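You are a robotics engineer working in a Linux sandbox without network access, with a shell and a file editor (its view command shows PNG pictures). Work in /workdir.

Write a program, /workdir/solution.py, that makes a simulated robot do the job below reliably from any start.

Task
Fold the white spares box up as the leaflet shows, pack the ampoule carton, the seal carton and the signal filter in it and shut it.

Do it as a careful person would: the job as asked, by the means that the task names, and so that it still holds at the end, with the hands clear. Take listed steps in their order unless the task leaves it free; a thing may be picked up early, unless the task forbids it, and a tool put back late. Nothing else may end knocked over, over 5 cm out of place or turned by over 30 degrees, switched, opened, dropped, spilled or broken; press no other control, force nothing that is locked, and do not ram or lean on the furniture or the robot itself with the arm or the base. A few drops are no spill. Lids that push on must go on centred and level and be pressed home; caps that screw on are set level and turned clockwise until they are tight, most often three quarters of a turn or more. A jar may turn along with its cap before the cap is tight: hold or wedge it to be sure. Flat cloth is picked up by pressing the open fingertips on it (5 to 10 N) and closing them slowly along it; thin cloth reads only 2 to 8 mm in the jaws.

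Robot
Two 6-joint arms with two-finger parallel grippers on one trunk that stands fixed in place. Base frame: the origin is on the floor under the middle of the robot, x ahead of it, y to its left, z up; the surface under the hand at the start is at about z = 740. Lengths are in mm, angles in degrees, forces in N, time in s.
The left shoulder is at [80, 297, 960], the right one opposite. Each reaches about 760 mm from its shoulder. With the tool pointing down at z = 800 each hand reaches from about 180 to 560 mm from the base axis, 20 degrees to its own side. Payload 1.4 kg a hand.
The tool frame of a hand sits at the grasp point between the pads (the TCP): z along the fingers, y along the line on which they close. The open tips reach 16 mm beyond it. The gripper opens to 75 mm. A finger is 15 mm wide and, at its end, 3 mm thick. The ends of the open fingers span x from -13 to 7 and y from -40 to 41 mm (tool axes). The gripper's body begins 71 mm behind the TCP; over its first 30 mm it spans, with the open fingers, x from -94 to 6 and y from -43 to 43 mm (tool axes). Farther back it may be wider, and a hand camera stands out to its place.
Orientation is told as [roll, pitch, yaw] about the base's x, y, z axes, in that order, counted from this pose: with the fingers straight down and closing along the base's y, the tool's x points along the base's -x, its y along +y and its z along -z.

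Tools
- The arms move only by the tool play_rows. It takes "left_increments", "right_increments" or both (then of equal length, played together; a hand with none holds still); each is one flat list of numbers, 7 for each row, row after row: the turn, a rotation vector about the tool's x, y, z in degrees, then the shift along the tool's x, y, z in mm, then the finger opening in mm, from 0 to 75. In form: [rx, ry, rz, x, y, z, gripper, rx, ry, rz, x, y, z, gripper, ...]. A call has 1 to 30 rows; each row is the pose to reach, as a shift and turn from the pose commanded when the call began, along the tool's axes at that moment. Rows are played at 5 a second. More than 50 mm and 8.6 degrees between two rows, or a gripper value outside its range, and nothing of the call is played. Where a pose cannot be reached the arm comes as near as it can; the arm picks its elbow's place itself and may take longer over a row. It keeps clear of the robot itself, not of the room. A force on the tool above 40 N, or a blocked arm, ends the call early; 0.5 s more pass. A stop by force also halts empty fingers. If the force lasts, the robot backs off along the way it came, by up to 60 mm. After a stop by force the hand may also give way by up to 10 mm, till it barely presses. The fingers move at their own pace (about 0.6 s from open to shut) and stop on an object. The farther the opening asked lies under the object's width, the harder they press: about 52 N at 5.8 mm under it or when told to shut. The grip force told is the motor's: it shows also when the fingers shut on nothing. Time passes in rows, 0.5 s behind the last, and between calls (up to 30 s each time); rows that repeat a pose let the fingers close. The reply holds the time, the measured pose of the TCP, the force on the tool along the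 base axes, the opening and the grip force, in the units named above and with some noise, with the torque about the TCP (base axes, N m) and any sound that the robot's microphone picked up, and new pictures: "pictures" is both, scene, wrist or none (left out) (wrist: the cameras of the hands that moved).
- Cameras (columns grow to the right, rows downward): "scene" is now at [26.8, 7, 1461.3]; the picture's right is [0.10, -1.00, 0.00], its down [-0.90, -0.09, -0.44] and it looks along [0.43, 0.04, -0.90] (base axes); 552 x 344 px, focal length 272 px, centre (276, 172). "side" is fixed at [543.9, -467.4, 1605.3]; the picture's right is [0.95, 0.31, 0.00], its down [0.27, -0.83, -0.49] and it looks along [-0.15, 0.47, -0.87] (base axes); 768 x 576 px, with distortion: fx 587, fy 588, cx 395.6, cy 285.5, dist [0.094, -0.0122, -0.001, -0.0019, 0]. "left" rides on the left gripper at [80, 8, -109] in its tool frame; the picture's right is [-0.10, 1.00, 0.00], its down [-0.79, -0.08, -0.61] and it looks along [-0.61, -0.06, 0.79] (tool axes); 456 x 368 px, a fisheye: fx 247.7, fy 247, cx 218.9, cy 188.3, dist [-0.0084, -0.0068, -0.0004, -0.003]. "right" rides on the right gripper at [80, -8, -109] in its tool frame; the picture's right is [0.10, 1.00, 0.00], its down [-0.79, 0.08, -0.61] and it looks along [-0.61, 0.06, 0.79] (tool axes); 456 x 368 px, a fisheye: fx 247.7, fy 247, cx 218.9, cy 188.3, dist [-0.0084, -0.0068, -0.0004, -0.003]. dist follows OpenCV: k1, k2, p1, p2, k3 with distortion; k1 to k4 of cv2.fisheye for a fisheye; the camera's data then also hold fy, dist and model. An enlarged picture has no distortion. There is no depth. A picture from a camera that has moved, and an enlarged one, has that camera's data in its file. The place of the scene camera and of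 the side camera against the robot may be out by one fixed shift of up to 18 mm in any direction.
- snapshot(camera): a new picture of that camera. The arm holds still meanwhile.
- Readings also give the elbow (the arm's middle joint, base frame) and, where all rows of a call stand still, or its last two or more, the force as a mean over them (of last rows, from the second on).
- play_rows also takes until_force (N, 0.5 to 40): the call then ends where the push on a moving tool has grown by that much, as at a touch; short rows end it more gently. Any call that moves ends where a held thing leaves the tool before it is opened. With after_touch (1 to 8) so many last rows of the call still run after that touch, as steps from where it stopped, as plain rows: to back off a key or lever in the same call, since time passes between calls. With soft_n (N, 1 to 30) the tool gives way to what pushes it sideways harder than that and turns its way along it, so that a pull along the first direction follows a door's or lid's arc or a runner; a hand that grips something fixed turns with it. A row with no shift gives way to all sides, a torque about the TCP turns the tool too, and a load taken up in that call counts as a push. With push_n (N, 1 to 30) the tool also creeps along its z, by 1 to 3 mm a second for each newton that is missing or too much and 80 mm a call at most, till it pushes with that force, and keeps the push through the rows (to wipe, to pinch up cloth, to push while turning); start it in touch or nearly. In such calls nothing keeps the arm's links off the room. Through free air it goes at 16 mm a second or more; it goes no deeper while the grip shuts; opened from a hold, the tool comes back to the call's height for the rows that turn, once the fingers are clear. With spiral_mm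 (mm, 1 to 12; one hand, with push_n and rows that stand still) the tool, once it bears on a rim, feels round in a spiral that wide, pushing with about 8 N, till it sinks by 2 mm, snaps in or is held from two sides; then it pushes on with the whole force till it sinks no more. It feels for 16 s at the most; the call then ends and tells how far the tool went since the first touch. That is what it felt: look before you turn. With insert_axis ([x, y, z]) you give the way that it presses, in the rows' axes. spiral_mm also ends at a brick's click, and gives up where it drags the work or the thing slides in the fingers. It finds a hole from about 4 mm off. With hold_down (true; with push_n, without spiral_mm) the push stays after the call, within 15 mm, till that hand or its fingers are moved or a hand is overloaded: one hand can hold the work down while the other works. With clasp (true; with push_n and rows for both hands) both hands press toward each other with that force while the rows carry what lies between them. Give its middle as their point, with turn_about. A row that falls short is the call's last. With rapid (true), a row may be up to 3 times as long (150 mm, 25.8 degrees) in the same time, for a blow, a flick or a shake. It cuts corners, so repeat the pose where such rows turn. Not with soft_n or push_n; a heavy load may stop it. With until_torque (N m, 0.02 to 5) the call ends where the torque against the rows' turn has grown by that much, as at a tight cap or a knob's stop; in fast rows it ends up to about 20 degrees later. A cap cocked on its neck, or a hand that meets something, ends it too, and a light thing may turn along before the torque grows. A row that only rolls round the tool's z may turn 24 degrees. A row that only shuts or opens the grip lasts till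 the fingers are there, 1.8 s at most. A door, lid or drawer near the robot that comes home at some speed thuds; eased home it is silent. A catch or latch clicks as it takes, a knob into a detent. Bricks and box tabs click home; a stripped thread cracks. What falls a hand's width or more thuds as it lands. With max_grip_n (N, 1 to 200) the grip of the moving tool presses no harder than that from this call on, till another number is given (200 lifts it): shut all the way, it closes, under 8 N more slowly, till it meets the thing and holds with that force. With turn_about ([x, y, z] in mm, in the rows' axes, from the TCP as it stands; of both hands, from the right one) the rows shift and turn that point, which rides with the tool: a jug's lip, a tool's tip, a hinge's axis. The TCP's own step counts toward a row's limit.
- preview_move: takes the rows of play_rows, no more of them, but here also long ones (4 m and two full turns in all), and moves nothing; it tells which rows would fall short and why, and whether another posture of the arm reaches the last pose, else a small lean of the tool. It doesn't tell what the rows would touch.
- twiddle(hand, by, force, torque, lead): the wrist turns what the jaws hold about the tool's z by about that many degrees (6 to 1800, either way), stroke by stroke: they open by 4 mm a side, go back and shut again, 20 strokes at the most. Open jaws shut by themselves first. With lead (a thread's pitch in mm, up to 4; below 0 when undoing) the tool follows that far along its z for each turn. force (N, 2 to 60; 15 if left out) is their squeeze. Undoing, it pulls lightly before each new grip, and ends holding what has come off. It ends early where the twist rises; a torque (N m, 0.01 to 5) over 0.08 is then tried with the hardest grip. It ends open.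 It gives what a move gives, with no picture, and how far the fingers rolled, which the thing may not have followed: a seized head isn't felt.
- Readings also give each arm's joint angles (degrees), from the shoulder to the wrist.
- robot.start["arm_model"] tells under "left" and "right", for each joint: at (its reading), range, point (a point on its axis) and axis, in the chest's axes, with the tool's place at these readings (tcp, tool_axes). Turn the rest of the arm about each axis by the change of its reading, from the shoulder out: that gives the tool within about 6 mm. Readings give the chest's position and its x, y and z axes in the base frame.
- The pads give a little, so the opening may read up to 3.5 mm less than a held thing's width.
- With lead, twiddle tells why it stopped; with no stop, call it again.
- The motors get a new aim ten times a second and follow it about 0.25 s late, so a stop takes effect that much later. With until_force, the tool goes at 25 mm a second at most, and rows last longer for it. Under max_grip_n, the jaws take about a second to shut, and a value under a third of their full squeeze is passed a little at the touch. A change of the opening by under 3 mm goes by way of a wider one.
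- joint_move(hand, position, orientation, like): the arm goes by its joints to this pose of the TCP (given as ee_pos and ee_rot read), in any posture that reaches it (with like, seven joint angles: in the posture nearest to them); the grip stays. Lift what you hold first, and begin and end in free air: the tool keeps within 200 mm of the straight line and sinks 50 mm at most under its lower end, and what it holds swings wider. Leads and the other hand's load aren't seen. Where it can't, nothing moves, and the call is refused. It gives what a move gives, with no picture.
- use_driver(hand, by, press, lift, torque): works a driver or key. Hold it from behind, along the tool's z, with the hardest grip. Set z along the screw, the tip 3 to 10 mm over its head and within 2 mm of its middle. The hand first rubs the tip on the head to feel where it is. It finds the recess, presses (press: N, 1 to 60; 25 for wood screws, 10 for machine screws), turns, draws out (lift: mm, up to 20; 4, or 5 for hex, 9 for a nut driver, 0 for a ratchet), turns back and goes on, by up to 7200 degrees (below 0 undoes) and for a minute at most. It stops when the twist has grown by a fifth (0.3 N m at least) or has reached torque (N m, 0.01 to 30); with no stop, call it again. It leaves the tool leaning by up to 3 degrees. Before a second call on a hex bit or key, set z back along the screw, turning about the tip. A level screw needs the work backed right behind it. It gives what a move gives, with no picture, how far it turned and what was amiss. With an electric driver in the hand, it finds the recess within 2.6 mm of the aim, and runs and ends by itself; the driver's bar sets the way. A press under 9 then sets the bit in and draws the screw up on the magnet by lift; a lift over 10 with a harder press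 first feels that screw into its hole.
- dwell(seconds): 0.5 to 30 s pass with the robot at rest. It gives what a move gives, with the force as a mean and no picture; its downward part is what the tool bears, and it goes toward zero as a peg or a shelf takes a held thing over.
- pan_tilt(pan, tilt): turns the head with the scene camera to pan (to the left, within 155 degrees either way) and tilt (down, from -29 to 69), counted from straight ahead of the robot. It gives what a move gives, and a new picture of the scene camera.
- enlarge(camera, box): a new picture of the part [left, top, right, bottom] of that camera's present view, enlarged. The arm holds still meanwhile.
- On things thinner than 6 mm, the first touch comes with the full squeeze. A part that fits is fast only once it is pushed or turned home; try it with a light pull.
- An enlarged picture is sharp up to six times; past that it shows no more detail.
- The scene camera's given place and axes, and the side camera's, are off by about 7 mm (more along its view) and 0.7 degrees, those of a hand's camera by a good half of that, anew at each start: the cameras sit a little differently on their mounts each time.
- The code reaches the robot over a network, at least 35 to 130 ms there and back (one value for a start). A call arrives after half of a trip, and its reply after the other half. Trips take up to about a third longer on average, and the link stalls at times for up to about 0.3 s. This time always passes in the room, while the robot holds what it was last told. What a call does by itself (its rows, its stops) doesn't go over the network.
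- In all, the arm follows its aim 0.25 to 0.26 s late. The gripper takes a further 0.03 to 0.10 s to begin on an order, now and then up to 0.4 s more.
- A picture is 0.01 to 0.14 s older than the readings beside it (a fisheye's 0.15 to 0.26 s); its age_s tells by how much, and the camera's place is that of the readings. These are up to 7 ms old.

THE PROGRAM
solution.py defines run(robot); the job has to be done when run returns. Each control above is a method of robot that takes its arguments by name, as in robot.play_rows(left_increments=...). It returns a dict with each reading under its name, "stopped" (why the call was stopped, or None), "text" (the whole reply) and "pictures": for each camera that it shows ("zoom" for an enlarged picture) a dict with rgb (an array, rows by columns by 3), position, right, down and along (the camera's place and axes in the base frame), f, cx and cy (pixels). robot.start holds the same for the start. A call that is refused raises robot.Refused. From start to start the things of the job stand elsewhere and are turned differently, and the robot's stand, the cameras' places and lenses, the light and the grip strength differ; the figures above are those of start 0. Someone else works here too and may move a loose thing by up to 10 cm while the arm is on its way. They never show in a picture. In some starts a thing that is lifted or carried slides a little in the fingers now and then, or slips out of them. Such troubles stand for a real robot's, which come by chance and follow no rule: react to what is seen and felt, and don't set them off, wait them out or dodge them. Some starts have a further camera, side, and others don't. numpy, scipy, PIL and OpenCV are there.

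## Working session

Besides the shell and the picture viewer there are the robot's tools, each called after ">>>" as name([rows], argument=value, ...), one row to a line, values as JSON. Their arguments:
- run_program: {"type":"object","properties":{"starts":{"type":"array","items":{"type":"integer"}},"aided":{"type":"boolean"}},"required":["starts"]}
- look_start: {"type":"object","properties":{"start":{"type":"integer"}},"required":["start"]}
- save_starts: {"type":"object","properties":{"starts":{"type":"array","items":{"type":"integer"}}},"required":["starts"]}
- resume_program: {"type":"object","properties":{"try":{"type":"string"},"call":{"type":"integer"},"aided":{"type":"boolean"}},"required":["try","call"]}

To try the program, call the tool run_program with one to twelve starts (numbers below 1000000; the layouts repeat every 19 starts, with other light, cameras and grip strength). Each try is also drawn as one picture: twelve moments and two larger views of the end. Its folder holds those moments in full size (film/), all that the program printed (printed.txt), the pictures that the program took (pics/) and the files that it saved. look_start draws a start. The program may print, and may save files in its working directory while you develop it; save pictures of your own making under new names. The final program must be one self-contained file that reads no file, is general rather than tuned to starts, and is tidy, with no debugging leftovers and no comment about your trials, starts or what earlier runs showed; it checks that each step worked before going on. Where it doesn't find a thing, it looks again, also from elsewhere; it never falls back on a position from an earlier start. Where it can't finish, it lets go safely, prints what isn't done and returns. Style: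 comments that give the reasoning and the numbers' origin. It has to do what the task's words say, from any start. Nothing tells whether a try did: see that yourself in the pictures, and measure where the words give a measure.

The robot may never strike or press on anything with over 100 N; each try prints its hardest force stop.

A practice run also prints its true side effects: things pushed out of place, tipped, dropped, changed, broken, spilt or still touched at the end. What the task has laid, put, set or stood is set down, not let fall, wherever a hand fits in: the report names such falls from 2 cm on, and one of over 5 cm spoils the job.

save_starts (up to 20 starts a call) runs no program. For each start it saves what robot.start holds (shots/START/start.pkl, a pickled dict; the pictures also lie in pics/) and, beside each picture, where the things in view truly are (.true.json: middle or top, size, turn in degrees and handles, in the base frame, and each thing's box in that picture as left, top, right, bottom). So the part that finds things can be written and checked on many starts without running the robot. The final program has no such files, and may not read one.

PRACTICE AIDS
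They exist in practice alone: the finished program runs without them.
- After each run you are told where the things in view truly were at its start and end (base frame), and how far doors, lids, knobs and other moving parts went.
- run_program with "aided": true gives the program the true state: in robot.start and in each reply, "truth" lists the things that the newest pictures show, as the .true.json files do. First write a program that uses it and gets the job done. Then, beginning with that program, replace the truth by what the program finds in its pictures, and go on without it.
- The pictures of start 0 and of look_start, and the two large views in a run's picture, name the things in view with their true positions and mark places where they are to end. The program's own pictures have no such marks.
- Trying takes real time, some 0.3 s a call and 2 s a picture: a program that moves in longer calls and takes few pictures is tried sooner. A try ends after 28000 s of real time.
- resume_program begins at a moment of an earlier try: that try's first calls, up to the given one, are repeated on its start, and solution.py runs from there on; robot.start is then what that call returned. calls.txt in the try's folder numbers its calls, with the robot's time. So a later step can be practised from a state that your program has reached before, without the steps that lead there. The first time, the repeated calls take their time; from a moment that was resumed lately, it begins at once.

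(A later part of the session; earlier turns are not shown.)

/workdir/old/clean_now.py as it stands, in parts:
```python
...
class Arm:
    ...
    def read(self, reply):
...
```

```bash
cd /workdir; cat src/kin.py src/job.py | grep -v '# DEV$'
```

```text
"""Fold the white spares box, pack it and shut it.

The blank's shape is known, so it serves to calibrate the scene camera and both arms. From then on a model of the box
is fitted to the pictures before and after each step, and a step is repeated till the model shows that it has worked.
The arms are soft: a push is made by aiming as far beyond the touch as the joints will yield.

The steps come in the leaflet's order, and the things go in before its last one. Card springs back by about half, so
each crease is folded well past the angle at which it is to rest.
Lengths are in mm, angles in degrees, forces in N.
"""
import re
from contextlib import suppress
from dataclasses import dataclass, field, replace
from functools import partial
from itertools import product

import cv2
import numpy as np
from scipy.linalg import block_diag
from scipy.optimize import least_squares
from scipy.spatial.distance import cdist
from scipy.spatial.transform import Rotation as Rot

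UP = np.array([0.0, 0.0, 1.0])
DOWN = np.diag([-1.0, 1.0, -1.0])        # the tool's axes with the fingers down and no yaw


class Trouble(Exception):
    """A step did not work."""


def rv(v):
    """The rotation matrix of a rotation vector in degrees."""
    return Rot.from_rotvec(np.array(v, float), degrees=True).as_matrix()


def to_rv(R):
    return Rot.from_matrix(R).as_rotvec(degrees=True)


def unit(v):
    v = np.asarray(v, float)
    return v / np.linalg.norm(v)


def sin(degrees):
    return np.sin(np.radians(degrees))


def cos(degrees):
    return np.cos(np.radians(degrees))


def cross(a, b):
    """np.cross for rows of three, without its overhead."""
    return a[..., [1, 2, 0]] * b[..., [2, 0, 1]] - a[..., [2, 0, 1]] * b[..., [1, 2, 0]]


def apart(a, b):
    """How far two sets of points lie apart, seen from above; below 0 where their hulls overlap."""
    ways = np.arange(0, 360, 5)
    normals = np.array([cos(ways), sin(ways)])
    return ((b[:, :2] @ normals).min(0) - (a[:, :2] @ normals).max(0)).max()


def tool_axes(z, x):
    """The tool's axes from the way the fingers point and, roughly, the side that the hand camera is on."""
    z = unit(z)
    x = unit(x - z * np.dot(x, z))
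    return np.column_stack([x, np.cross(z, x), z])


# ---------------------------------------------------------------- seeing where things are
# Wrist roll (toward the other arm), lean to the side, lean ahead, height: wide turns make each joint's zero show.
SURVEY_POSES = [(0, 0, 0, 170), (-35, -22, 12, 110), (-70, 15, -15, 90), (-105, -20, 0, 130), (-135, 18, 15, 80),
                (-90, 25, 18, 60), (-60, -28, -12, 60), (-20, 26, -10, 110), (20, -25, 0, 70), (55, 20, 14, 90),
                (70, -15, -15, 120), (10, 0, 18, 50)]


class Sight:
    """What the robot knows of the box and what is around it, and how it looks."""

    def __init__(self, robot):
        self.rig = Rig(robot)
        self.box = self.around = self.scene = None
        self.scene_error = np.zeros(3), np.eye(3)
        self.items, self.fallen = {}, set()
        self.wary = 0       # more room (mm) that the hands ask for after a step has gone wrong

    # -- room for the hands
    def room(self, arm, pose, beside=None):
        """By how much (mm) a pose is within the arm's reach and clear of the platform, the leaflet and the other hand's pose."""
        q, spare = arm.joints(pose)
        slack = np.minimum(q - arm.limits[:, 0], arm.limits[:, 1] - q).min()
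        p, R = arm.chain(q)[:2]
        points = p + HAND @ R.T
        off = (p + GUARDED @ R.T)[:, ::2] - GUARDED_EDGE
        platform = min((points - PLATFORM[-1])[:, ::2].max(1).min() - 6, (np.hypot(*off.clip(0).T) + off.max(1).clip(max=0)).min() - 26)
        tips = np.array([[0, side * (pose.gap / 2 + 3), 16] for side in (-1, 1)])
        leaflet = self.around.off_leaflet(pose.p + np.r_[HAND, tips] @ pose.R.T)
        room = min(spare - 10, 3 * slack, platform, arm.off_foot(p, R), leaflet)      # a degree of a joint is worth about 3 mm
        if pose.push[2] < 0:    # there must be table under a push, and the wrist counts as blocked from 3 N m on
            room = min(room, self.around.on_table(pose.p + pose.R @ pose.at), 20 * (3 - abs(arm.torques(q, pose.push, pose.at)[0][3])))
        if beside is not None:      # the robot's guard stops the arms with their axes about 140 mm apart
            room = min(room, cdist(arm.forearm(pose), self.rig.other(arm).forearm(beside)).min() - 155)
        return room

    def top_between(self, a, b, but=None):
        """The height that a fingertip must keep between two places. Beyond 65 mm aside only the hand's body can strike."""
        if self.box is None:
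            return TABLE + 50
        points = np.vstack([self.box.edges()] + [item.outline() for name, item in self.items.items() if name != but])
        way, offset = (b - a)[:2], (points - a)[:, :2]
        aside = np.linalg.norm(offset - np.clip(offset @ way / (way @ way + 1), 0, 1)[:, None] * way, axis=1)
        return max(TABLE, (points[:, 2] - np.interp(aside, [65, 75, 130, 140], [0, 55, 55, 300])).max())

    def fly(self, arm, pose):
        """An empty hand, over everything, to a pose in free air."""
        self.rig.travel(arm, pose, max(self.top_between(arm.goal.p, pose.p) + 50, TABLE + 100))

    def park(self, *arms):
        for arm in arms or self.rig.arms:
            if not arm.in_step or np.linalg.norm(arm.goal.p - arm.park().p) > 1:
                self.fly(arm, arm.park())

    def withdraw(self, arm, back=8):
        """After a stop: open, draw back along the fingers, stand the hand upright and lift it."""
        arm.trim = np.zeros(3)
        drawn = Pose(arm.p - back * arm.R[:, 2], arm.R, min(75, arm.gap + 40))
        upright = Pose(drawn.p + 20 * UP, tool_axes(-UP, arm.R[:, 0]), drawn.gap)
        self.rig.go(arm, Pose(arm.p, arm.R, drawn.gap), drawn, upright, max_grip_n=200)
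        self.rig.travel(arm, arm.goal.raised(50), 0)

    def stand_clear(self):
        """From wherever the hands are: let go and park them, the upper first. One may be in the other's way, so each has two tries."""
        for arm in sorted(self.rig.arms, key=lambda arm: -arm.p[2]) * 2:
            with suppress(Trouble):
                if arm.p[2] < TABLE + 175 and np.linalg.norm(arm.p - arm.park().p) > 30 or not arm.in_step:
                    self.withdraw(arm, np.interp(-arm.R[2, 2], [cos(45), cos(20)], [130, 8]))
                self.park(arm)

    def watch(self, arm, point):
        """Stand a hand aside, with its camera looking at a point where the other hand is to work."""
        R = tool_axes([0.25, -arm.side, -0.6], UP)
        poses = [Pose(np.array([x, point[1] + arm.side * aside, TABLE + 170]), R, 75) for aside in (340, 300) for x in (300, 340)]
        pose = next((pose for pose in poses if self.room(arm, pose) > 5), arm.park())
        if np.linalg.norm(pose.p - arm.goal.p) > 30:
            self.fly(arm, pose)

    # -- the first look round
    def scene_view(self, point=None, width=0):
        """A picture of the scene camera, or one enlarged to this width (mm) around a point."""
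        if point is None:
            view = View(self.rig.call('snapshot', camera='scene')['pictures']['scene'], (2, 0.15))
        else:
            middle, half = self.scene.project(point), np.array([0.5, 0.33]) * width * self.scene.f / np.linalg.norm(point - self.scene.p)
            size = self.scene.rgb.shape[1::-1]
            corners = np.r_[middle - half, middle + half].clip(0, size * 2).astype(int).tolist()
            view = View(self.rig.call('enlarge', camera='scene', box=corners)['pictures']['zoom'], (2, 0.15))
        view.p, view.R = view.p + self.scene_error[0], self.scene_error[1] @ view.R
        return self.rig.covered(view, 3)

    def survey(self):
        """Find the blank, the table and the leaflet. The blank, whose size is known, sets the scene camera right."""
        self.park()
        for pan, tilt in ((0, 62), (0, 55), (12, 60), (-12, 60)):
            self.rig.call('pan_tilt', pan=pan, tilt=tilt)
            self.scene = view = self.scene_view()
            p, R, view.doubt = view.p, view.R, (12, 0.7)
            box = find_blank(view)
            if box is not None:
                with suppress(Trouble):
                    self.around, self.box = Surroundings(view, box), box
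                    self.scene_error = view.p - p, view.R @ R.T
                    return
        raise Trouble('the blank and the leaflet were not found')

    def sighting(self, arm, roll, aside, ahead, height, spread):
        """Where the hand's camera truly is in one pose, by a picture of the flat blank. None if that cannot be told."""
        outline = self.box.edges()[EDGE_BEYOND < 0][::3]
        R = rv([arm.side * aside, ahead, 0]) @ rv([0, 0, arm.side * roll]) @ DOWN
        choices = [Pose(np.array([x, arm.side * y, TABLE + height]), R, 0) for x in (270, 310, 350, 390) for y in range(-120, 301, 60)]

        def in_view(pose):
            p, axes = arm.camera(pose.p, pose.R, arm.error)
            d = (outline - p) @ axes
            return np.sum((abs(d[:, 0]) < 0.9 * d[:, 2]) & (abs(d[:, 1] + 0.15 * d[:, 2]) < 0.6 * d[:, 2]))

        pose = next((pose for pose in sorted(choices, key=in_view, reverse=True) if self.room(arm, pose) > 15), None)
        if pose is None:
            return None
        self.rig.travel(arm, pose, TABLE + 60)
        self.rig.rest()
        view = self.rig.hand_view(arm, (25, 4), margin=10)
        with suppress(ValueError):      # no edge in view
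            aim(view, self.box, spread)
            information = fit([view], self.box, reaches=(20, 14, 10, 6, 4, 3, 2, 2))
            shown, due = support(view, self.box, reach=0.5)
            if due > 80 and shown > 0.7 * due:      # where the blank juts out over the pale floor, its edges do not show
                return arm.q, arm.weight, view.p, view.R, information

    def calibrate(self, arm):
        """Learn an arm's errors. That holds only if the blank lay still meanwhile."""
        for _ in range(3):
            sightings, arm.error = [], np.zeros(len(UNKNOWN))
            for pose in SURVEY_POSES:
                sighting = self.sighting(arm, *pose, spread=6 if len(sightings) > 3 else 13)
                if sighting is not None:
                    sightings.append(sighting)
                    arm.calibrate(sightings)
            self.park(arm)
            before = self.box
            self.search({})
            if self.box.distance(before) < 6 and len(sightings) >= 7:
                return
        raise Trouble('the %s arm could not be calibrated' % arm.name)

    # -- keeping track of the box
    def match(self, views, loose):
        """Fit the box to these views. It may have slid by 3 cm under the hands."""
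        box = likeliest(views, self.box, loose, 32, 6)
        folds = {name: 2 for name in NAMES[1:] if abs(box.angle[name]) > 3} | dict.fromkeys(loose, 6)
        fit(views, box, place=(4, 1.5), tilt=(0.8, 0.2), folds=folds, reaches=(7, 5, 3, 2, 2))
        counts = [np.sum([support(view, box, only, 1) for view in views], 0) for only in (None, ~moving_with(loose))]
        if not any(due > 50 and shown > 0.5 * due for shown, due in counts):
            raise Trouble('the box is not where it was thought to be')
        self.box = box

    def look(self, arm, loose={}):
        """Bring the box's place and creases up to date, for the sake of one hand."""
        rig = self.rig
        rig.rest()
        # What error this arm has left is put on the box, so that it cancels when the hand reaches for it.
        self.match([rig.hand_view(arm, (0.3, 0.1)), rig.hand_view(rig.other(arm), (3, 0.5)),
                    self.scene_view(self.box(0, 50, 30), 620)], loose)

    def search(self, loose):
        """Find the box anew: someone may have moved it by 10 cm. First with the arms out of the way, then with their cameras too."""
        before = self.box
        for helpers in ([], self.rig.arms):
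            self.box = before
            for arm in helpers:
                self.watch(arm, before(0, 50, 0))
                self.rig.rest()
            whole, aside = self.scene_view(), [self.rig.hand_view(arm, (3, 0.5)) for arm in helpers]
            for _ in range(3):
                self.box = likeliest([whole] + aside, self.box, loose, 120, 24)
                with suppress(Trouble):
                    close = self.scene_view(self.box(0, 50, 30), 700)
                    close.doubt = (0, 0)
                    return self.match([close] + aside, loose)
        raise Trouble('the box was not found')

    # -- finding the items
    def note(self, view, name):
        """An item as a view shows it, or None."""
        item = find_item(view, name, self.around, self.items, name in self.fallen)
        if item is not None:
            self.items[name] = item
        return item

    def spot(self, arm, name):
        self.rig.rest()
        return self.note(self.rig.hand_view(arm, (0, 0)), name)

    def locate(self, name):
        """Find an item: where it was, where the scene picture has its colour, then with each hand from several places."""
        def by_scene(places):
            return any(self.note(self.scene_view(p, 260), name) for p in places)

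        def by_hand(arm, places):
            for x, y in places:
                p = np.array([x, arm.side * y, TABLE + 190.0])
                with suppress(Trouble):
                    self.fly(arm, arm.eased(Pose(p, DOWN, 75).raised(max(0, self.top_between(p, p) + 50 - p[2]))))
                    if self.spot(arm, name):
                        return True
            self.stand_clear()

        self.stand_clear()
        known, corner = [self.items.pop(name).p] if name in self.items else [], [(250, 520)]        # which a parked hand hides
        if not (by_scene(known) or any(by_hand(self.rig.arms[int(y < 0)], [(np.clip(x - 40, 230, 380), abs(y))]) for x, y, _ in known)
                or by_scene(item_guesses(self.scene_view(), name, self.around))
                or any(by_hand(arm, places) for places in (corner, [(230, 430), (350, 360), (230, 230), (350, 180), (230, 40)])
                       for arm in self.rig.arms)):
            raise Trouble('the %s was not found' % name)
        return self.items[name]
```

```bash
cd /workdir; cat src/fold.py src/find.py | grep -v '# DEV$'
```

```text
# ---------------------------------------------------------------- folding a panel that lies on the table
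def panel_length(name):
    _, at, way, outline = PANELS[name]
    return max(np.dot(np.subtract(corner, at), way) for corner in outline)


class Astride:
    """Poses of a hand that stands astride a crease: one fingertip on the parent panel, the other beyond the panel."""

    def __init__(self, box, name, along, turned):
        _, at, way, _ = PANELS[name]
        self.inward = -box.R @ [*way, 0]
        self.normal = box.R[:, 2]
        self.axis = np.cross(self.normal, self.inward)
        self.crease = box(*at, 0) + along * self.axis
        self.upright = tool_axes(-self.normal, turned * self.axis)
        self.inner = np.sign(self.upright[:, 1] @ self.inward)

    def pose(self, place, height, lean, gap, press=0, shove=0, share=0, outer=False, twist=0):
        """The inner fingertip's back (or the outer one's pad) at this distance inside the crease and this height.

        The hand leans inward, presses down and shoves inward; `share` of that goes through the outer fingertip.
        """
        at = [0, self.inner * (-gap / 2 if outer else gap / 2 + 3), 16]
        R = rv(twist * self.normal) @ rv(lean * self.axis) @ self.upright
        pose = touching(self.crease + place * self.inward + height * self.normal, R, gap, at, shove * self.inward - press * UP)
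        return pose.but(at=np.array([0, self.inner * (gap / 2 + 1.5) * (1 - 2 * share), 16]))

    def measured(self, arm, outer=False):
        d = arm.point([0, self.inner * (-arm.gap / 2 if outer else arm.gap / 2 + 3), 16]) - self.crease
        return d @ self.inward, d @ self.normal, np.degrees(np.arcsin(-arm.R[:, 2] @ self.inward))


def squeeze_gap(length, place, lean, angle):
    """The gap at which the outer finger holds a panel at this angle, the inner fingertip's back standing at `place`."""
    inner = place * cos(lean) - 3 * sin(lean) - 3
    if angle - lean < 90:       # the pad bears on the panel's edge
        return inner + length * cos(angle - lean) + 1.5 * sin(lean) + 1.5 * sin(angle - lean)
    return ((place - 3 * cos(lean)) * sin(angle) + 3 * sin(lean) * cos(angle) + 1.5 * cos(angle) + 1.5) / sin(angle - lean)


class Creaser(Mover):
    def land(self, arm, astride, place, lean, press, share=0):
        """Set the open hand down, the inner fingertip at this place. Tells where it got to."""
        rig = self.rig
        rig.must(arm, astride.pose(place, 14, lean, 75), astride.pose(place, 9, lean, 75), speed=60)
        rig.settle(arm)
        rig.must(arm, astride.pose(place, CARD, lean, 75), astride.pose(place, CARD, lean, 75, 6, 0, share),
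                 astride.pose(place, CARD, lean, 75, press, 3, share), speed=40)
        arm.trim = np.zeros(3)
        return astride.measured(arm)[0]

    def pinch(self, arm, astride, name, squeeze):
        """Land astride a low panel and close on its edge, by steps so that the jaws do not strike it."""
        length, now = panel_length(name), self.box.angle[name]
        # At -2.3 degrees the outer fingertip is on the table while the inner one is on the card.
        lean, share = (-2.5, 0.4) if now < 5 else (-1, 0)
        place = self.land(arm, astride, (67.5 if now < 3 else 70.5) - length * cos(now), lean, 26, share)
        # A step ends at most 4 mm past the edge; with more, the limit on the squeeze makes it waver and the edge slips.
        # The outer fingertip sticks to the table with up to 7 N as if it had met the edge; twisting the hand a little frees it.
        twists = (6, 0, -6, 0) if share else (0.1, -0.1, 0)
        for step in range(6):
            gap = min(71.5, squeeze_gap(length, place, lean, now) + 2) - 3.2 * step
            self.rig.play({arm: [astride.pose(place, CARD, lean, gap, 26, 3, 0.8 * share, twist=t) for t in twists]}, max_grip_n=squeeze)
            if arm.grip > (5 if step else 8.5):
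                return place, lean
        if now < 30:        # a steeper panel gives way instead
            raise Trouble('the jaws found no edge')
        return place, lean

    def prise(self, arm, astride, name, firmness):
        """Raise a panel that lies flat or nearly so: pinch its edge against the parent panel and lean the hand over.

        The edge meets the pad too squarely to slide on it, so friction lifts it, and the fingers only keep hold of it.
        """
        length, now = panel_length(name), self.box.angle[name]
        place, first = self.pinch(arm, astride, name, 15)
        depth = length * sin(now - first) - place * sin(first)
        leans = np.linspace(first, 29, 23)
        gaps = np.array([squeeze_gap(length, place, lean, lean + np.degrees(np.arcsin((depth + place * sin(lean)) / length)))
                         for lean in leans])
        # The jaws keep ahead of the edge, the less so the more the press itself, acting askew, closes them.
        gaps = np.minimum.accumulate(np.minimum(arm.gap + gaps - gaps[0] - firmness * np.interp(leans, [0, 12, 30], [2.8, 2.2, 1]),
                                                arm.goal.gap))
        if not self.rig.play({arm: [astride.pose(place, CARD, lean, gap, 28 - lean / 5, 5) for lean, gap in zip(leans[1:], gaps[1:])]}):
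            raise Trouble('the pinch was stopped')

    def coax(self, arm, astride, name):
        """Raise a panel that stands a little: pinch it and twist the hand to and fro about the inner fingertip.

        While the pad slides along the edge, friction no longer keeps the edge from climbing it.
        """
        length, now = panel_length(name), self.box.angle[name]
        place, lean = self.pinch(arm, astride, name, 12)
        upright = arm.gap - length * (cos(now) - cos(85))
        for _ in range(8):
            gap = max(upright - 3, arm.gap - (7 if arm.grip > 5 else 10))
            rows = [astride.pose(place, CARD, lean, arm.gap, 25, 3, twist=13 * t).but(gap=gap) for t in (0.5, 1, 0.5, 0, -0.5, -1, -0.5, 0)]
            if not self.rig.play({arm: rows}):
                raise Trouble('the pinch was stopped')
            if arm.gap < upright:
                break

    def let_go(self, arm, astride):
        """Open by steps with the inner fingertip still down, so that the spring of the card cannot throw the blank."""
        place, _, lean = astride.measured(arm)
        opening = [astride.pose(place, CARD, lean, min(75, arm.gap + more), press)
                   for more, press in ((8, 16), (20, 14), (35, 12), (75, 8))]
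        self.rig.play({arm: opening + self.rig.line(opening[-1], astride.pose(place, CARD, 8, 75, 8), astride.pose(place, 12, 4, 75))},
                      max_grip_n=200)

    def fold_on(self, arm, astride, name, angle):
        """Fold a panel that is already raised farther, to this angle if it goes."""
        rig, length, now = self.rig, panel_length(name), self.box.angle[name]
        place = self.land(arm, astride, min(length + 8, 74 - length * cos(now) - 1.5 * sin(now)), 1, 22)
        poses = [arm.goal]
        for fold in np.arange(now, angle + 0.5):
            # From 120 degrees on the outer fingertip rides on the panel, at three quarters of its length.
            ridden = np.degrees(np.arctan2(0.75 * length * sin(fold), place - 3 + 0.75 * length * cos(fold)))
            lean = min(np.clip((fold - 80) * 0.65, 2, 33), ridden)
            gap = max(0, squeeze_gap(length, place, lean, fold) - 1.5)
            pose = astride.pose(place, CARD, lean, gap, 24 - lean / 5, np.interp(fold, [now, now + 30, 140], [2, 5, 3]),
                                np.interp(fold, [70, 130, 170], [0, 0.35, 0.85]))
            if gap < poses[-1].gap - 3.2:
                poses.append(pose)
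        rows = rig.line(*poses, pose.but(gap=poses[-1].gap), spin=30)
        if not rig.play({arm: rows + rows[-1:] * 3}, max_grip_n=30):
            raise Trouble('the fold was stopped')
        rig.call('dwell', seconds=12)       # its ears keep a side from being folded far, but a crease also sets with time

    def crease_options(self, name):
        """Which hand, where along the crease, and which way round. The hand on the base's end of the blank comes first."""
        return list(product([name], self.rig.arms[::-self.box.flip], (0, -35, 35, -55, 55), (1, -1)))

    @staticmethod
    def crease_poses(box, name, arm, along, turned):
        astride, length = Astride(box, name, along, turned), panel_length(name)
        yield arm, astride.pose(length + 5, CARD, 33, 5, 17, 3, 0.6)
        yield arm, astride.pose(66 - length, CARD, -2.5, 75, 25, 3, 0.4)
        yield arm, astride.pose(66 - length, CARD, 29, 55, 22, 5)
        for twist in (-13, 13):
            yield arm, astride.pose(74 - length, CARD, -1, 65, 25, 3, twist=twist)
        yield arm, astride.pose(15, 55, 0, 75)

    def unknown(self, name):
        """The creases that folding this one may change. When a side is folded far over, the base bends its ears outward."""
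        ears = [end + ' ear' + name[-1] for end in ('front', 'back') if self.box.angle[name] >= 36]
        return {name: (0, 110)} | dict.fromkeys(ears, (-51, 0))

    def crease(self, name, rest, least):
        """Fold a side over so far that it springs back to rest at this angle: it keeps 0.6 of what exceeds 15 degrees."""
        over, options, option, idle, enough = 15 + rest / 0.6, self.crease_options(name), None, 0, rest - 3
        for _ in range(20):
            if self.box.angle[name] > enough:
                break
            # The pinches make the blank wander.
            if option is None or self.roomiest(partial(self.crease_poses, self.box), [option])[1] < -4 or self.fits(self.box) < -12:
                option = _, arm, along, turned = self.arrange(self.crease_poses, options)
                astride = Astride(self.box, name, along, turned)
                self.watch(self.rig.other(arm), astride.crease)
                self.fly(arm, astride.pose(15, 55, 0, 75))
                self.look(arm)
            now, astride = self.box.angle[name], Astride(self.box, name, along, turned)
            try:
                # Where a try brought nothing, the next goes another way about it.
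                if now < (8 if idle % 2 else 13) or 13 <= now < 25 and idle % 2:
                    self.prise(arm, astride, name, (1, 0.65, 1.3)[idle % 3])
                elif now < 36:
                    self.coax(arm, astride, name)
                else:
                    self.fold_on(arm, astride, name, over)
                self.let_go(arm, astride)
            except Trouble:
                self.withdraw(arm)
                option, self.wary = None, min(self.wary + 3, 16)
            self.look(arm, self.unknown(name))
            idle = idle + 1 if self.box.angle[name] < min(now + 2.5, 36) else 0
            if idle % 4 == 3 and len(options) > 2:
                options, option = [other for other in options if other[1:] != (arm, along, turned)], None
            if now >= 0.7 * rest:
                over = min(165, over + (rest - self.box.angle[name]) / 0.6)
                enough = max(enough - 1, least)


# ---------------------------------------------------------------- finding things in the scene picture
GRID = 3.0       # mm per cell of the table's map
MAP = np.dstack(np.meshgrid(np.arange(60, 800, GRID), np.arange(-680, 680, GRID), [TABLE], indexing='ij')).reshape(-1, 454, 3)


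def logs(view):
    """The picture as logarithms, which take the light's level out: brightness, blue against red, green against red."""
    r, g, b = np.log(view.rgb.astype(np.float32) + 4).transpose(2, 0, 1)
    return np.dstack([(r + g + b) / 3, b - r, g - r])


def table_map(view):
    """The same laid out on the table, and where it shows."""
    pixel = view.project(MAP + CARD * UP)
    shown = view.shows(pixel.reshape(-1, 2)).reshape(MAP.shape[:2])
    return *sample(cv2.GaussianBlur(logs(view), (0, 0), 0.7), pixel).transpose(2, 0, 1), shown


def stencil(outlines, yaw):
    """Outlines (mm), turned and drawn at the map's scale about the middle of a square."""
    shape = np.zeros((201, 201), np.uint8)
    for outline in outlines:
        cells = np.array(outline) @ rv([0, 0, yaw])[:2, :2].T / GRID + 100
        cv2.fillPoly(shape, [np.round(cells[:, ::-1]).astype(np.int32)], 1)
    return shape


def best_match(image, plus, minus):
    """Where on the map the mean under one stencil most exceeds that under another, and by how much."""
    padded = cv2.copyMakeBorder(image.astype(np.float32), *[100] * 4, cv2.BORDER_CONSTANT, value=0)
    score = cv2.matchTemplate(padded, (plus / plus.sum() - minus / minus.sum()).astype(np.float32), cv2.TM_CCORR)
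    return score.max(), MAP[np.unravel_index(score.argmax(), score.shape)]


def whiteness(view):
    """On the map: 0.5 for white card, -0.5 for the table, 0 where it is hidden."""
    bright, blue, _, shown = table_map(view)
    middle = shown & (abs(MAP[..., 1]) < 450) & (MAP[..., 0] > 230) & (MAP[..., 0] < 520)   # table and blank, little else
    dull, full = np.percentile((bright + blue)[middle], [30, 85])
    return np.where(shown, np.clip((bright + blue - dull) / (full - dull), 0, 1) - 0.5, 0)


def blank_guesses(view):
    """Places of the flat blank, best first: white within its outline and not white just outside."""
    white, guesses = whiteness(view), []
    for yaw in range(0, 360, 3):
        shape = stencil([np.subtract(outline, [0, 70]) for _, _, _, outline in PANELS.values()], yaw)
        score, p = best_match(white, shape, cv2.dilate(shape, np.ones((11, 11), np.uint8)) - shape)
        guesses.append((score, Box(*(p - rv([0, 0, yaw]) @ [0, 70, 0])[:2], yaw)))
    peaks = [g for k, g in enumerate(guesses) if g[0] >= max(guesses[k - 1][0], guesses[(k + 1) % len(guesses)][0])]
    return [box for _, box in sorted(peaks, key=lambda g: -g[0])[:4]]


def find_blank(view):
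    """The flat blank in a scene picture, or None. The camera's pose is corrected by it."""
    p, R = view.p, view.R
    for box in blank_guesses(view):
        view.p, view.R = p, R
        fit([view], box, place=(30, 5), reaches=(6, 5, 4, 3, 2, 2))
        shown, due = support(view, box, reach=0.5)
        if due > 200 and shown > 0.8 * due:
            return box
    view.p, view.R = p, R
    return None


def rectangle(x0, x1, y0, y1):
    return [(x0, y0), (x1, y0), (x1, y1), (x0, y1)]


class Surroundings:
    """The table, as far as it shows, and the leaflet: an A3 card that leans back by 26 degrees."""

    def __init__(self, view, box):
        _, blue, green, shown = table_map(view)
        covered = inside(cv2.convexHull(box.edges()[:, :2].astype(np.float32))[:, 0], MAP[..., :2].reshape(-1, 2)).reshape(shown.shape)
        # The wood is redder than the card in any light; wall, floor and leaflet are not.
        brown = shown & (blue < np.median(blue[covered & shown]) - 0.2) & (green < np.median(green[covered & shown]) - 0.09)
        brown = cv2.morphologyEx(brown.astype(np.uint8), cv2.MORPH_OPEN, np.ones((7, 7), np.uint8)).astype(bool)
        labels = cv2.connectedComponents((brown | covered).astype(np.uint8))[1]
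        # The robot's platform may hide the near edge, but there is table under the blank's middle part.
        self.table = cv2.convexHull(np.r_[MAP[brown & (labels == labels[covered][0])], box.footing()][:, :2].astype(np.float32))
        # The leaflet's foot: no wood beyond it, wood before it and to both sides.
        known = shown & ~cv2.dilate(covered.astype(np.uint8), np.ones((3, 3), np.uint8)).astype(bool)
        bare = (0.5 - brown) * known * (MAP[..., 0] > box.o[0])
        card = [rectangle(0, 40, -210, 210)]
        wood = [rectangle(-24, -3, -210, 210), rectangle(-24, 40, 222, 260), rectangle(-24, 40, -260, -222)]
        matches = [(*best_match(bare, stencil(card, yaw), stencil(wood, yaw)), yaw) for yaw in range(-30, 31)]
        score, self.foot, yaw = max(matches, key=lambda match: match[0])
        self.R = rv([0, 0, yaw])
        if score < 0.6:
            raise Trouble('the leaflet was not found')

    def on_table(self, p):
        """How far a point lies within the table's edge."""
        return cv2.pointPolygonTest(self.table, (float(p[0]), float(p[1])), True)

    def off_leaflet(self, points):
        """How far the nearest of these points is from the leaflet."""
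        depth, across, height = ((points - self.foot) @ self.R).T
        return np.max([height * sin(26) - depth * cos(26), abs(across) - 210, height - 265], 0).min()


# Length and width, in the order of packing. All three are 20 mm high.
ITEMS = {'ampoule carton': (92, 48), 'seal carton': (62, 42), 'signal filter': (94, 30)}
ITEM_HEIGHT = 20.0


@dataclass
class Item:
    name: str
    p: np.ndarray       # its middle
    yaw: float          # of its length
    height: float = ITEM_HEIGHT     # or its width, if it has fallen on its side

    def outline(self, more=0.0):
        """Points round its top, with room for the fingers at its long sides if more is given."""
        length, width = ITEMS[self.name]
        around = [(x, y) for x in (-1, -0.5, 0, 0.5, 1) for y in (-1, 0, 1)]
        points = [(x * length / 2, y * (width / 2 + more * (abs(x) < 0.6)), self.height / 2) for x, y in around]
        return self.p + np.array(points) @ rv(UP * self.yaw).T


def item_colour(name, bright, blue, green):
    """How much of an item's colour there is; 0 is about half way from the table to it.

    Blue against red is about 0 for white and black, -0.45 for the table, 0.85 for the blue carton and -1.3 for the orange.
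    """
    if name == 'ampoule carton':
        return blue - 0.3
    if name == 'seal carton':
        return np.minimum(-0.8 - blue, 2 * (-0.38 - green))
    return np.min([np.percentile(bright, 65) - 0.45 - bright, 2 * (blue + 0.22), 0.7 - blue], 0)     # a shadow is dark too, but brown


def item_guesses(view, name, around):
    """Where the table has most of an item's colour. Its coloured rim is only a pixel wide here, too little for a fit."""
    *colours, shown = table_map(view)
    score = cv2.GaussianBlur(((item_colour(name, *colours) + 0.1).clip(0) * shown).astype(np.float32), (0, 0), 15 / GRID)
    peaks = np.argwhere((score == cv2.dilate(score, np.ones((31, 31), np.uint8))) & (score > 0.01))
    places = [MAP[i, j] for i, j in sorted(peaks, key=lambda ij: -score[ij[0], ij[1]])]
    return [p for p in places if around.on_table(p) > -10 and around.off_leaflet(p[None]) > 0][:3]


def item_shape(view, name, contour, height):
    """The item whose outline is most like this patch of the picture, and by how much (mm) they differ."""
    ways, yaws, z = np.arange(0, 180, 5), np.arange(0, 180.0)[:, None], TABLE + height / 2
    normals = np.column_stack([cos(ways), sin(ways)])
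    # A carton's label leaves only a rim of its colour; of the filter only the black body, 70 mm long, counts.
    (length, width), contour = ((70, 30), contour) if name == 'signal filter' else (ITEMS[name], cv2.convexHull(contour)[:, 0])
    width, rounding = (width, 21) if height == ITEM_HEIGHT else (ITEM_HEIGHT, 15)
    outline = view.on_level(contour, z)
    corner, sight = outline[:, :2].min(0) - 5, outline.mean(0) - view.p
    if not 30 < np.ptp(outline, axis=0).max() < 150:
        return np.inf, None
    # Rounding the patch off takes away the filter's two sockets, which are dark in some lights and bright in others.
    patch = cv2.fillPoly(np.zeros((160, 160), np.uint8), [np.round(outline[:, :2] - corner).astype(np.int32)], 1)
    patch = cv2.morphologyEx(patch, cv2.MORPH_OPEN, cv2.getStructuringElement(cv2.MORPH_ELLIPSE, (rounding, rounding)))
    if not patch.any():
        return np.inf, None
    # Seen askew, a block looks like its footprint smeared along the line of sight. Compare the widths in all directions.
    reach = (np.argwhere(patch)[:, ::-1] + corner) @ normals.T
    middle = np.linalg.lstsq(normals, (reach.max(0) + reach.min(0)) / 2, rcond=None)[0]
    footprint, fits = rounding + (length - rounding) * abs(cos(ways - yaws)) + (width - rounding) * abs(sin(ways - yaws)), []
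    for lost in (0, 0.6):       # so much of its sides may mirror the table and not show
        smear = sight[:2] * height / sight[2]
        misses = np.ptp(reach, axis=0) - (1 - lost) * abs(normals @ smear) - footprint
        best = misses.std(1).argmin()
        fits.append((np.hypot(misses[best].std(), misses[best].mean() / 2) + lost,
                     Item(name, np.r_[middle + lost * smear / 2, z], yaws[best, 0], height)))
    return min(fits, key=lambda pair: pair[0])


def find_item(view, name, around, items={}, fallen=False):
    """The patch on the table that has an item's colour and outline, or None. `items` tells where all were last seen.

    Several shades are tried, as lights differ, and several bridges (pixels) over the breaks that labels and letters make.
    """
    colour = item_colour(name, *cv2.GaussianBlur(logs(view), (0, 0), 0.8).transpose(2, 0, 1))
    found = []
    for least, bridge in product((-0.12, 0, 0.12, 0.25, 0.4), (3, 13, 29)):
        mask = cv2.morphologyEx((colour > least).astype(np.uint8), cv2.MORPH_CLOSE, np.ones((bridge, bridge), np.uint8))
        contours = [c[:, 0] for c in cv2.findContours(mask, cv2.RETR_LIST, cv2.CHAIN_APPROX_NONE)[0]
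                    if len(c) > 40 and view.shows(c[:, 0]).mean() > 0.5]
        found += [item_shape(view, name, c, height) for c in contours for height in (ITEM_HEIGHT, ITEMS[name][1])[:1 + fallen]]

    def moved(item):
        return np.linalg.norm(item.p - items.get(name, item).p)

    def possible(item):
        """The robot's platform is as black as the filter, and in a dim light so is the blue carton."""
        return (moved(item) < 120 and item.p[0] > PLATFORM[-1, 0] + 25 and around.on_table(item.p) > -60
                and around.off_leaflet(item.p[None]) > 0
                and view.shows(view.project(item.p + 8 * grid((1, 1), (1, 1), (0, 1)))).all()
                and all(np.linalg.norm(item.p - other.p) > 20 for other in items.values() if other.name != name))

    found = [(miss + moved(item) / 30, item) for miss, item in found if miss < 5 and possible(item)]
    return min(found, key=lambda pair: pair[0])[1] if found else None
```

```bash
cd /workdir; cat > unused.py <<'E'
import ast,sys,re,collections
src=open(sys.argv[1]).read(); t=ast.parse(src)
words=collections.Counter(n.id for n in ast.walk(t) if isinstance(n,ast.Name) and isinstance(n.ctx,ast.Load))
attrs=collections.Counter(n.attr for n in ast.walk(t) if isinstance(n,ast.Attribute) and isinstance(n.ctx,ast.Load))
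for n in ast.walk(t):
    if isinstance(n,(ast.FunctionDef,ast.ClassDef)) and not n.name.startswith('__') and not words[n.name] and not attrs[n.name]: print('def',n.name,n.lineno)
    if isinstance(n,(ast.Import,ast.ImportFrom)):
        for a in n.names:
            if not words[a.asname or a.name]: print('import',a.name)
    if isinstance(n,ast.Attribute) and isinstance(n.ctx,ast.Store) and not attrs[n.attr]: print('attr',n.attr,n.lineno)
    if isinstance(n,ast.FunctionDef):
        loads={m.id for m in ast.walk(n) if isinstance(m,ast.Name) and isinstance(m.ctx,ast.Load)}
        for m in ast.walk(n):
            if isinstance(m,ast.Name) and isinstance(m.ctx,ast.Store) and m.id not in loads and m.id!='_': print('local',n.name,m.id,m.lineno)
        for a in n.args.args+n.args.kwonlyargs:
            if a.arg not in loads and a.arg!='self': print('arg',n.name,a.arg,n.lineno)
for n in t.body:
    if isinstance(n,ast.Assign):
        for m in ast.walk(n):
            if isinstance(m,ast.Name) and isinstance(m.ctx,ast.Store) and not words[m.id]: print('global',m.id,m.lineno)
print(max(map(len,src.splitlines())))
E
python3 unused.py old/clean_now.py; sed -n '/^# -.* the box/,$p' src/see.py | head -5; cat src/see.py | grep -v '# DEV$'
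```

```text
def run 2206
140
# ---------------------------------------------------------------- cameras and the fit of the box to a picture
class View:
    """A picture with its camera. The pose may be replaced by a better one."""

    def __init__(self, picture, doubt=(0, 0)):


# ---------------------------------------------------------------- cameras and the fit of the box to a picture
class View:
    """A picture with its camera. The pose may be replaced by a better one."""

    def __init__(self, picture, doubt=(0, 0)):
        self.doubt = doubt                                                # how far the pose may be out: mm, degrees
        self.rgb = np.asarray(picture['rgb'])
        self.p = np.array(picture['position'], float)
        self.R = Rot.from_matrix(np.column_stack([picture[k] for k in ('right', 'down', 'along')])).as_matrix()
        self.f = np.array([picture['f'], picture.get('fy', picture['f'])], float)
        self.c = np.array([picture['cx'], picture['cy']]) - 0.5          # to indices of pixel centres
        self.fisheye = picture['dist'] if picture.get('model') == 'fisheye' else None
        # White card against brown table and brown flutes shows best in blue; the logarithm takes the light's level out.
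        blue = self.rgb[..., 2].astype(np.float32)
        self.level = np.log(blue + 0.1 * np.percentile(blue, 90) + 1).astype(np.float32)
        self.hidden = np.zeros(blue.shape, np.uint8)
        if self.fisheye is not None:                                      # the lens is black beyond 56 degrees
            rows, columns = np.indices(blue.shape)
            self.hidden[np.hypot(columns - self.c[0], rows - self.c[1]) > 0.96 * self.f[0]] = 1

    def project(self, P):
        d = (P - self.p) @ self.R
        if self.fisheye is None:
            return self.c + self.f * d[..., :2] / np.maximum(d[..., 2:], 1e-3)
        r = np.linalg.norm(d[..., :2], axis=-1, keepdims=True) + 1e-9
        t = np.minimum(np.arctan2(r, d[..., 2:]), 1.3)
        return self.c + self.f * d[..., :2] / r * t * (1 + sum(k * t ** (2 * i + 2) for i, k in enumerate(self.fisheye)))

    def ray(self, pixel):
        xy = (np.asarray(pixel, float) - self.c) / self.f
        if self.fisheye is not None:
            r = t = np.linalg.norm(xy, axis=-1, keepdims=True) + 1e-9
            for _ in range(6):
                t = r / (1 + sum(k * t ** (2 * i + 2) for i, k in enumerate(self.fisheye)))
            xy = xy / r * np.tan(np.minimum(t, 1.4))
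        d = np.concatenate([xy, np.ones_like(xy[..., :1])], -1) @ self.R.T
        return d / np.linalg.norm(d, axis=-1, keepdims=True)

    def on_level(self, pixel, z):
        d = self.ray(pixel)
        return self.p + d * (z - self.p[2]) / np.minimum(d[..., 2:], -1e-3)

    def shows(self, pixel, margin=3):
        h, w = self.hidden.shape
        x, y = np.round(pixel).astype(int).T
        within = (x >= margin) & (x < w - margin) & (y >= margin) & (y < h - margin)
        return within & (self.hidden[y.clip(0, h - 1), x.clip(0, w - 1)] == 0)

    def hide(self, points, margin=0):
        """Mark what the convex hull of these points covers."""
        points = points[(points - self.p) @ self.R[:, 2] > 5]
        if len(points) > 2:
            hull = cv2.convexHull(self.project(points).clip(-3000, 3000).astype(np.int32))
            cv2.fillConvexPoly(self.hidden, hull, 1)
            cv2.polylines(self.hidden, [hull], True, 1, 2 * margin + 1)


def sample(image, pixel):
    pixel = np.asarray(pixel, np.float32)
    flat = pixel.reshape(pixel.shape[0], -1, 2)
    return cv2.remap(image, flat[..., 0], flat[..., 1], cv2.INTER_LINEAR,
                     borderMode=cv2.BORDER_REPLICATE).reshape(pixel.shape[:-1] + image.shape[2:])


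def first_panel(frames, eye, P):
    """How far along each line from the eye through P the first panel lies (1 is at P; inf if there is none)."""
    nearest = np.full(len(P), np.inf)
    for R, t, (parent, _, _, outline) in zip(frames[0], frames[1], PANELS.values()):
        e, d = (eye - t) @ R, (P - eye) @ R
        with np.errstate(divide='ignore', invalid='ignore'):
            for w in (-CARD / 2, CARD / 2):
                s = (w - e[2]) / d[:, 2]
                uv = e[:2] + s[:, None] * d[:, :2]
                hit = (s > 0) & (s < nearest) & (uv >= np.min(outline, 0)).all(1) & (uv <= np.max(outline, 0)).all(1)
                if hit.any():
                    hit[hit] = inside(outline, uv[hit])
                    for slot in SLOTS if parent is None else []:
                        hit[hit] = ~inside(slot, uv[hit])
                    nearest[hit] = s[hit]
    return nearest


def visible_edges(view, box, only=None):
    """Where the picture should step from white to darker: panel, point, direction of the edge and way to the dark."""
    frames = box.frames()
    pick = np.ones(len(EDGE_PANEL), bool) if only is None else only[EDGE_PANEL]
    panel, beyond = EDGE_PANEL[pick], EDGE_BEYOND[pick]
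    R = frames[0][panel]
    P = np.einsum('nij,nj->ni', R, EDGE_POINT[pick]) + frames[1][panel]
    out, normal = np.einsum('nij,nj->ni', R, EDGE_OUT[pick]), R[:, :, 2]
    along = np.cross(normal, out)
    to_eye = view.p - P
    distance = np.linalg.norm(to_eye, axis=1)
    across = np.cross(along, to_eye)
    across /= np.linalg.norm(across, axis=1, keepdims=True)
    across *= np.sign(np.sum(across * out, 1) + 1e-9)[:, None]
    face = normal * np.sign(np.sum(normal * to_eye, 1))[:, None] * CARD / 2
    cut = beyond < 0
    # The brown cut face counts once it is most of a pixel wide.
    flutes = cut & (np.sum(out * to_eye, 1) / distance * CARD * view.f[0] / distance > 0.8)
    # A crease is an outline where both its panels lie to one side of the line of sight.
    into_parent = np.einsum('nij,nj->ni', frames[0][beyond], EDGE_OUT[pick])
    rim = ~cut & (np.sum(into_parent * across, 1) < -0.1)
    near = np.where(cut[:, None], P + face, P + across * CARD / 2)
    seen = first_panel(frames, view.p, near + 0.3 * across) > 1 - 4 / distance
    clear = np.isinf(first_panel(frames, view.p, near + 1.2 * across))
    use = seen & (flutes | (clear & (cut | rim)))
    # The far border of a cut face shows too where white card lies behind it.
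    far = P - face
    behind = first_panel(frames, view.p, far + 1.2 * across)
    use_far = seen & flutes & (behind > 1) & np.isfinite(behind)
    panel, P = np.r_[panel[use], panel[use_far]], np.r_[near[use], far[use_far]]
    along, dark = np.r_[along[use], along[use_far]], np.r_[across[use], -across[use_far]]
    pixel = view.project(P)
    tangent = view.project(P + 0.1 * along) - pixel
    n = np.column_stack([-tangent[:, 1], tangent[:, 0]]) / (np.linalg.norm(tangent, axis=1, keepdims=True) + 1e-12)
    n *= np.sign(np.sum((view.project(P + 0.1 * dark) - pixel) * n, 1))[:, None]
    ok = view.shows(pixel) & ((P - view.p) @ view.R[:, 2] > 20)
    return panel[ok], P[ok], pixel[ok], n[ok], frames


def steps(view, pixel, n, reach):
    """The fall in brightness along each normal, every half pixel from -reach to reach, averaged over 5 pixels of edge."""
    s = np.arange(-reach - 1, reach + 1.1, 0.5)
    line = pixel[:, None] + s[:, None] * n[:, None]
    tangent = np.column_stack([-n[:, 1], n[:, 0]])[:, None]
    level = sum(sample(view.level, line + k * tangent) for k in (-2, 0, 2)) / 3
    return s[2:-2], level[:, :-4] - level[:, 4:]


STEP = 0.13      # least fall of the log brightness, over 2 pixels, that counts as an edge; grain gives about 0.03


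def support(view, box, only=None, reach=1.5):
    """How many of the edge points that should show do show, and how many should."""
    _, _, pixel, n, _ = visible_edges(view, box, only)
    if len(pixel) == 0:
        return 0.0, 0
    return float(np.clip(steps(view, pixel, n, reach)[1].max(1) / STEP - 0.5, 0, 1).sum()), len(pixel)


def edge_rows(view, box, reach):
    """For each edge point found: how far (pixels) the picture's edge lies from it, and how that changes with the
    camera's pose, the box's pose and the creases."""
    panel, P, pixel, n, frames = visible_edges(view, box)
    if len(P) == 0:
        return np.zeros(0), np.zeros((0, 6)), np.zeros((0, 6 + len(NAMES)))
    s, fall = steps(view, pixel, n, reach)
    peak = (fall[:, 1:-1] >= fall[:, :-2]) & (fall[:, 1:-1] > fall[:, 2:]) & (fall[:, 1:-1] > STEP)
    k = np.argmax(peak * np.minimum(fall[:, 1:-1], 0.5) * np.exp(-0.5 * (s[1:-1] / reach) ** 2), 1) + 1
    a, b, c = (fall[np.arange(len(k)), k + j] for j in (-1, 0, 1))
    offset = np.where(peak.any(1), s[k] + 0.25 * (a - c) / np.minimum(a - 2 * b + c, -1e-6), 0)
    found = peak.any(1) & view.shows(pixel + offset[:, None] * n)
    slope = np.column_stack([np.sum((view.project(P + 0.1 * e) - pixel) * n, 1) / 0.1 for e in np.eye(3)])
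    folding = np.einsum('nji,ji->nj', np.cross(P[:, None] - frames[2], slope[:, None]), frames[3]) * CARRIES[panel]
    return (offset[found], -np.c_[slope, np.radians(np.cross(P - view.p, slope))][found],
            np.c_[slope, np.radians(np.cross(P - box.o, slope)), np.radians(folding)][found])


def fit(views, box, place=(0, 0), tilt=(0, 0), folds={}, reaches=(6, 4, 3, 2, 2)):
    """Move the cameras, the box and its creases till the model's edges lie on the pictures'.

    The arguments tell how far each may be out (mm, degrees); 0 holds it. Views and box are changed in place.
    Returns the information matrix of the first camera's pose.
    """
    sigma = np.r_[np.repeat([view.doubt for view in views], 3), place[0], place[0], tilt[0], tilt[1], tilt[1], place[1],
                  [folds.get(name, 0) for name in NAMES]]
    free = sigma > 0
    prior = np.diag(sigma[free] ** -2.0)
    moved = np.zeros(len(sigma))
    for reach in reaches:
        offset, of_camera, of_box = zip(*(edge_rows(view, box, reach) for view in views))
        offset, J = np.concatenate(offset), np.c_[block_diag(*of_camera), np.concatenate(of_box)]
        step = np.zeros(len(sigma))
        for scale in (reach, reach / 2, max(reach / 4, 0.5), max(reach / 6, 0.5)):
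            # Neighbouring points share their errors, so each counts as one good to only a pixel and a half.
            weight = 1 / (1 + ((offset - J @ step) / scale) ** 2) ** 2 / 1.5 ** 2
            H = J.T @ (J * weight[:, None])
            step[free] = np.linalg.solve(H[np.ix_(free, free)] + prior, (J.T @ (weight * offset))[free] - prior @ moved[free])
        moved += step
        *cameras, whole, turns = np.split(step, 6 * np.arange(1, len(views) + 2))
        for view, change in zip(views, cameras):
            view.p, view.R = view.p + change[:3], rv(change[3:]) @ view.R
        box.o, box.R = box.o + whole[:3], rv(whole[3:]) @ box.R
        for name, turn in zip(NAMES, turns):
            box.angle[name] += turn
    return H[:6, :6]


WAYS = np.column_stack([cos(np.arange(16) * 22.5), sin(np.arange(16) * 22.5)])


def evidence(view, reach):
    """For each of 16 ways to the dark, and each pixel: 1 on a clear edge across that way, a half at reach pixels from it."""
    def shifted(image, by):
        return cv2.warpAffine(image, np.c_[np.eye(2), -by], image.shape[::-1], borderMode=cv2.BORDER_REPLICATE)

    levels = [sum(shifted(view.level, k * n[::-1] * [-1, 1]) for k in (-2, 0, 2)) / 3 for n in WAYS]
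    falls = np.array([shifted(level, -n) - shifted(level, n) for level, n in zip(levels, WAYS)])
    edges = np.clip(falls / STEP - 0.5, 0, 1) * (falls / np.maximum(falls.max(0), 1e-6)) ** 4 * (view.hidden == 0)
    edges[:, [0, -1]] = edges[:, :, [0, -1]] = 0
    offsets = np.linspace(-1.3, 1.3, 2 * int(min(reach, 5) * 1.3) + 3)
    maps = np.array([np.max([(1 - s * s / 2) * shifted(edge, np.round(s * reach * n)) for s in offsets], 0)
                     for edge, n in zip(edges, WAYS)])
    maps[:, [0, -1]] = maps[:, :, [0, -1]] = 0
    return maps


def agreement(maps, pixel, n):
    """For each set of edge points, how many of them lie near an edge of the picture that runs their way."""
    x, y = np.moveaxis((pixel + 0.5).clip(0, np.subtract(maps.shape[:0:-1], 1)).astype(int), -1, 0)
    return maps[(n @ WAYS.T).argmax(1), y, x].sum(1)


def grid(*spans):
    """All combinations of steps from -limit to limit, for each (limit, step)."""
    axes = [step * np.arange(-round(limit / step), round(limit / step) + 1) for limit, step in spans]
    return np.stack(np.meshgrid(*axes), -1).reshape(-1, len(spans))


def aim(view, box, spread):
    """Turn the camera, by up to spread degrees, to where the most edges agree: the start for fit."""
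    _, P, _, n, _ = visible_edges(view, box)
    turns = view.R @ Rot.from_rotvec(grid((spread, 0.8), (spread, 0.8), (spread, 2)), degrees=True).as_matrix()
    view.R = turns[agreement(evidence(view, 3), view.project(view.p + (P[::2] - view.p) @ turns @ view.R.T), n[::2]).argmax()]


def likeliest(views, box, loose, distance, turn):
    """The box, moved and turned on the table and folded at its loose creases so that the most edges agree: the start for fit.

    `loose` tells the range of each crease whose angle is not known, and the step if it is not 3 degrees.
    """
    step = max(2.5, distance / 20)
    moves = grid((distance, step), (distance, step), (turn, max(1.25, turn / 8)))
    maps = [evidence(view, max(2, (0.8 * step + 0.7 * view.doubt[0]) * view.f[0] / np.linalg.norm(view.p - box.o))) for view in views]

    def scores(trial, panels, moves):
        total, turns = np.zeros(len(moves)), Rot.from_rotvec(moves[:, 2:] * UP, degrees=True).as_matrix().transpose(0, 2, 1)
        for view, edges in zip(views, maps):
            _, P, _, n, _ = visible_edges(view, trial, panels)
            stride = 1 + len(P) * len(moves) // 1000000       # that many take half a second
            if len(P):      # an edge that should show and does not counts against the trial
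                moved = box.o + (P[::stride] - box.o) @ turns + moves[:, None] * [1, 1, 0]
                total += stride * agreement(edges, view.project(moved), n[::stride]) - 0.45 * len(P)
        return total

    total = scores(box, ~moving_with(loose), moves) - 8 * np.linalg.norm(moves / [distance, distance, turn], axis=1)
    # A panel that stands can look like a flat one of a box that lies elsewhere, so each angle is tried at many places.
    best = np.argsort(-total)[:40 if 'back' in loose else 250]
    moves, total, choices, found = moves[best], total[best], [], box.copy()
    # One crease after the other, but a wall together with what hangs on it: the wall alone shows too few edges.
    walls = [names for names in (['back', 'lid'], ['front', 'top', 'inner']) if set(names) <= set(loose)]
    groups = walls + [[name] for name in loose if name not in sum(walls, [])]
    spans = {name: np.arange(low, high + 1.0, *step or [3]) for name, (low, high, *step) in loose.items()}
    for k, names in enumerate(groups):
        angles = [dict(zip(names, values)) for values in product(*[spans[name] for name in names])]
        panels = moving_with(names) & ~moving_with(sum(groups[k + 1:], []))
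        # Where the pictures tell nothing, a crease stays as it was.
        table = np.array([scores(found.copy(**trial), panels, moves) - 0.04 * sum(abs(trial[name] - box.angle[name]) for name in names)
                          for trial in angles])
        total += table.max(0)
        choices.append([angles[k] for k in table.argmax(0)])
        found.angle.update(choices[-1][total.argmax()])
    found = box.moved(*moves[total.argmax()])
    for choice in choices:
        found.angle.update(choice[total.argmax()])
    return found
```

```bash
cd /workdir; ./fin; cp solution.py old/clean_077.py; cp -r src old/src_077; md5sum solution.py
```

```text
2219 lines
30339139201790be88fa0fef13473f91  solution.py
```

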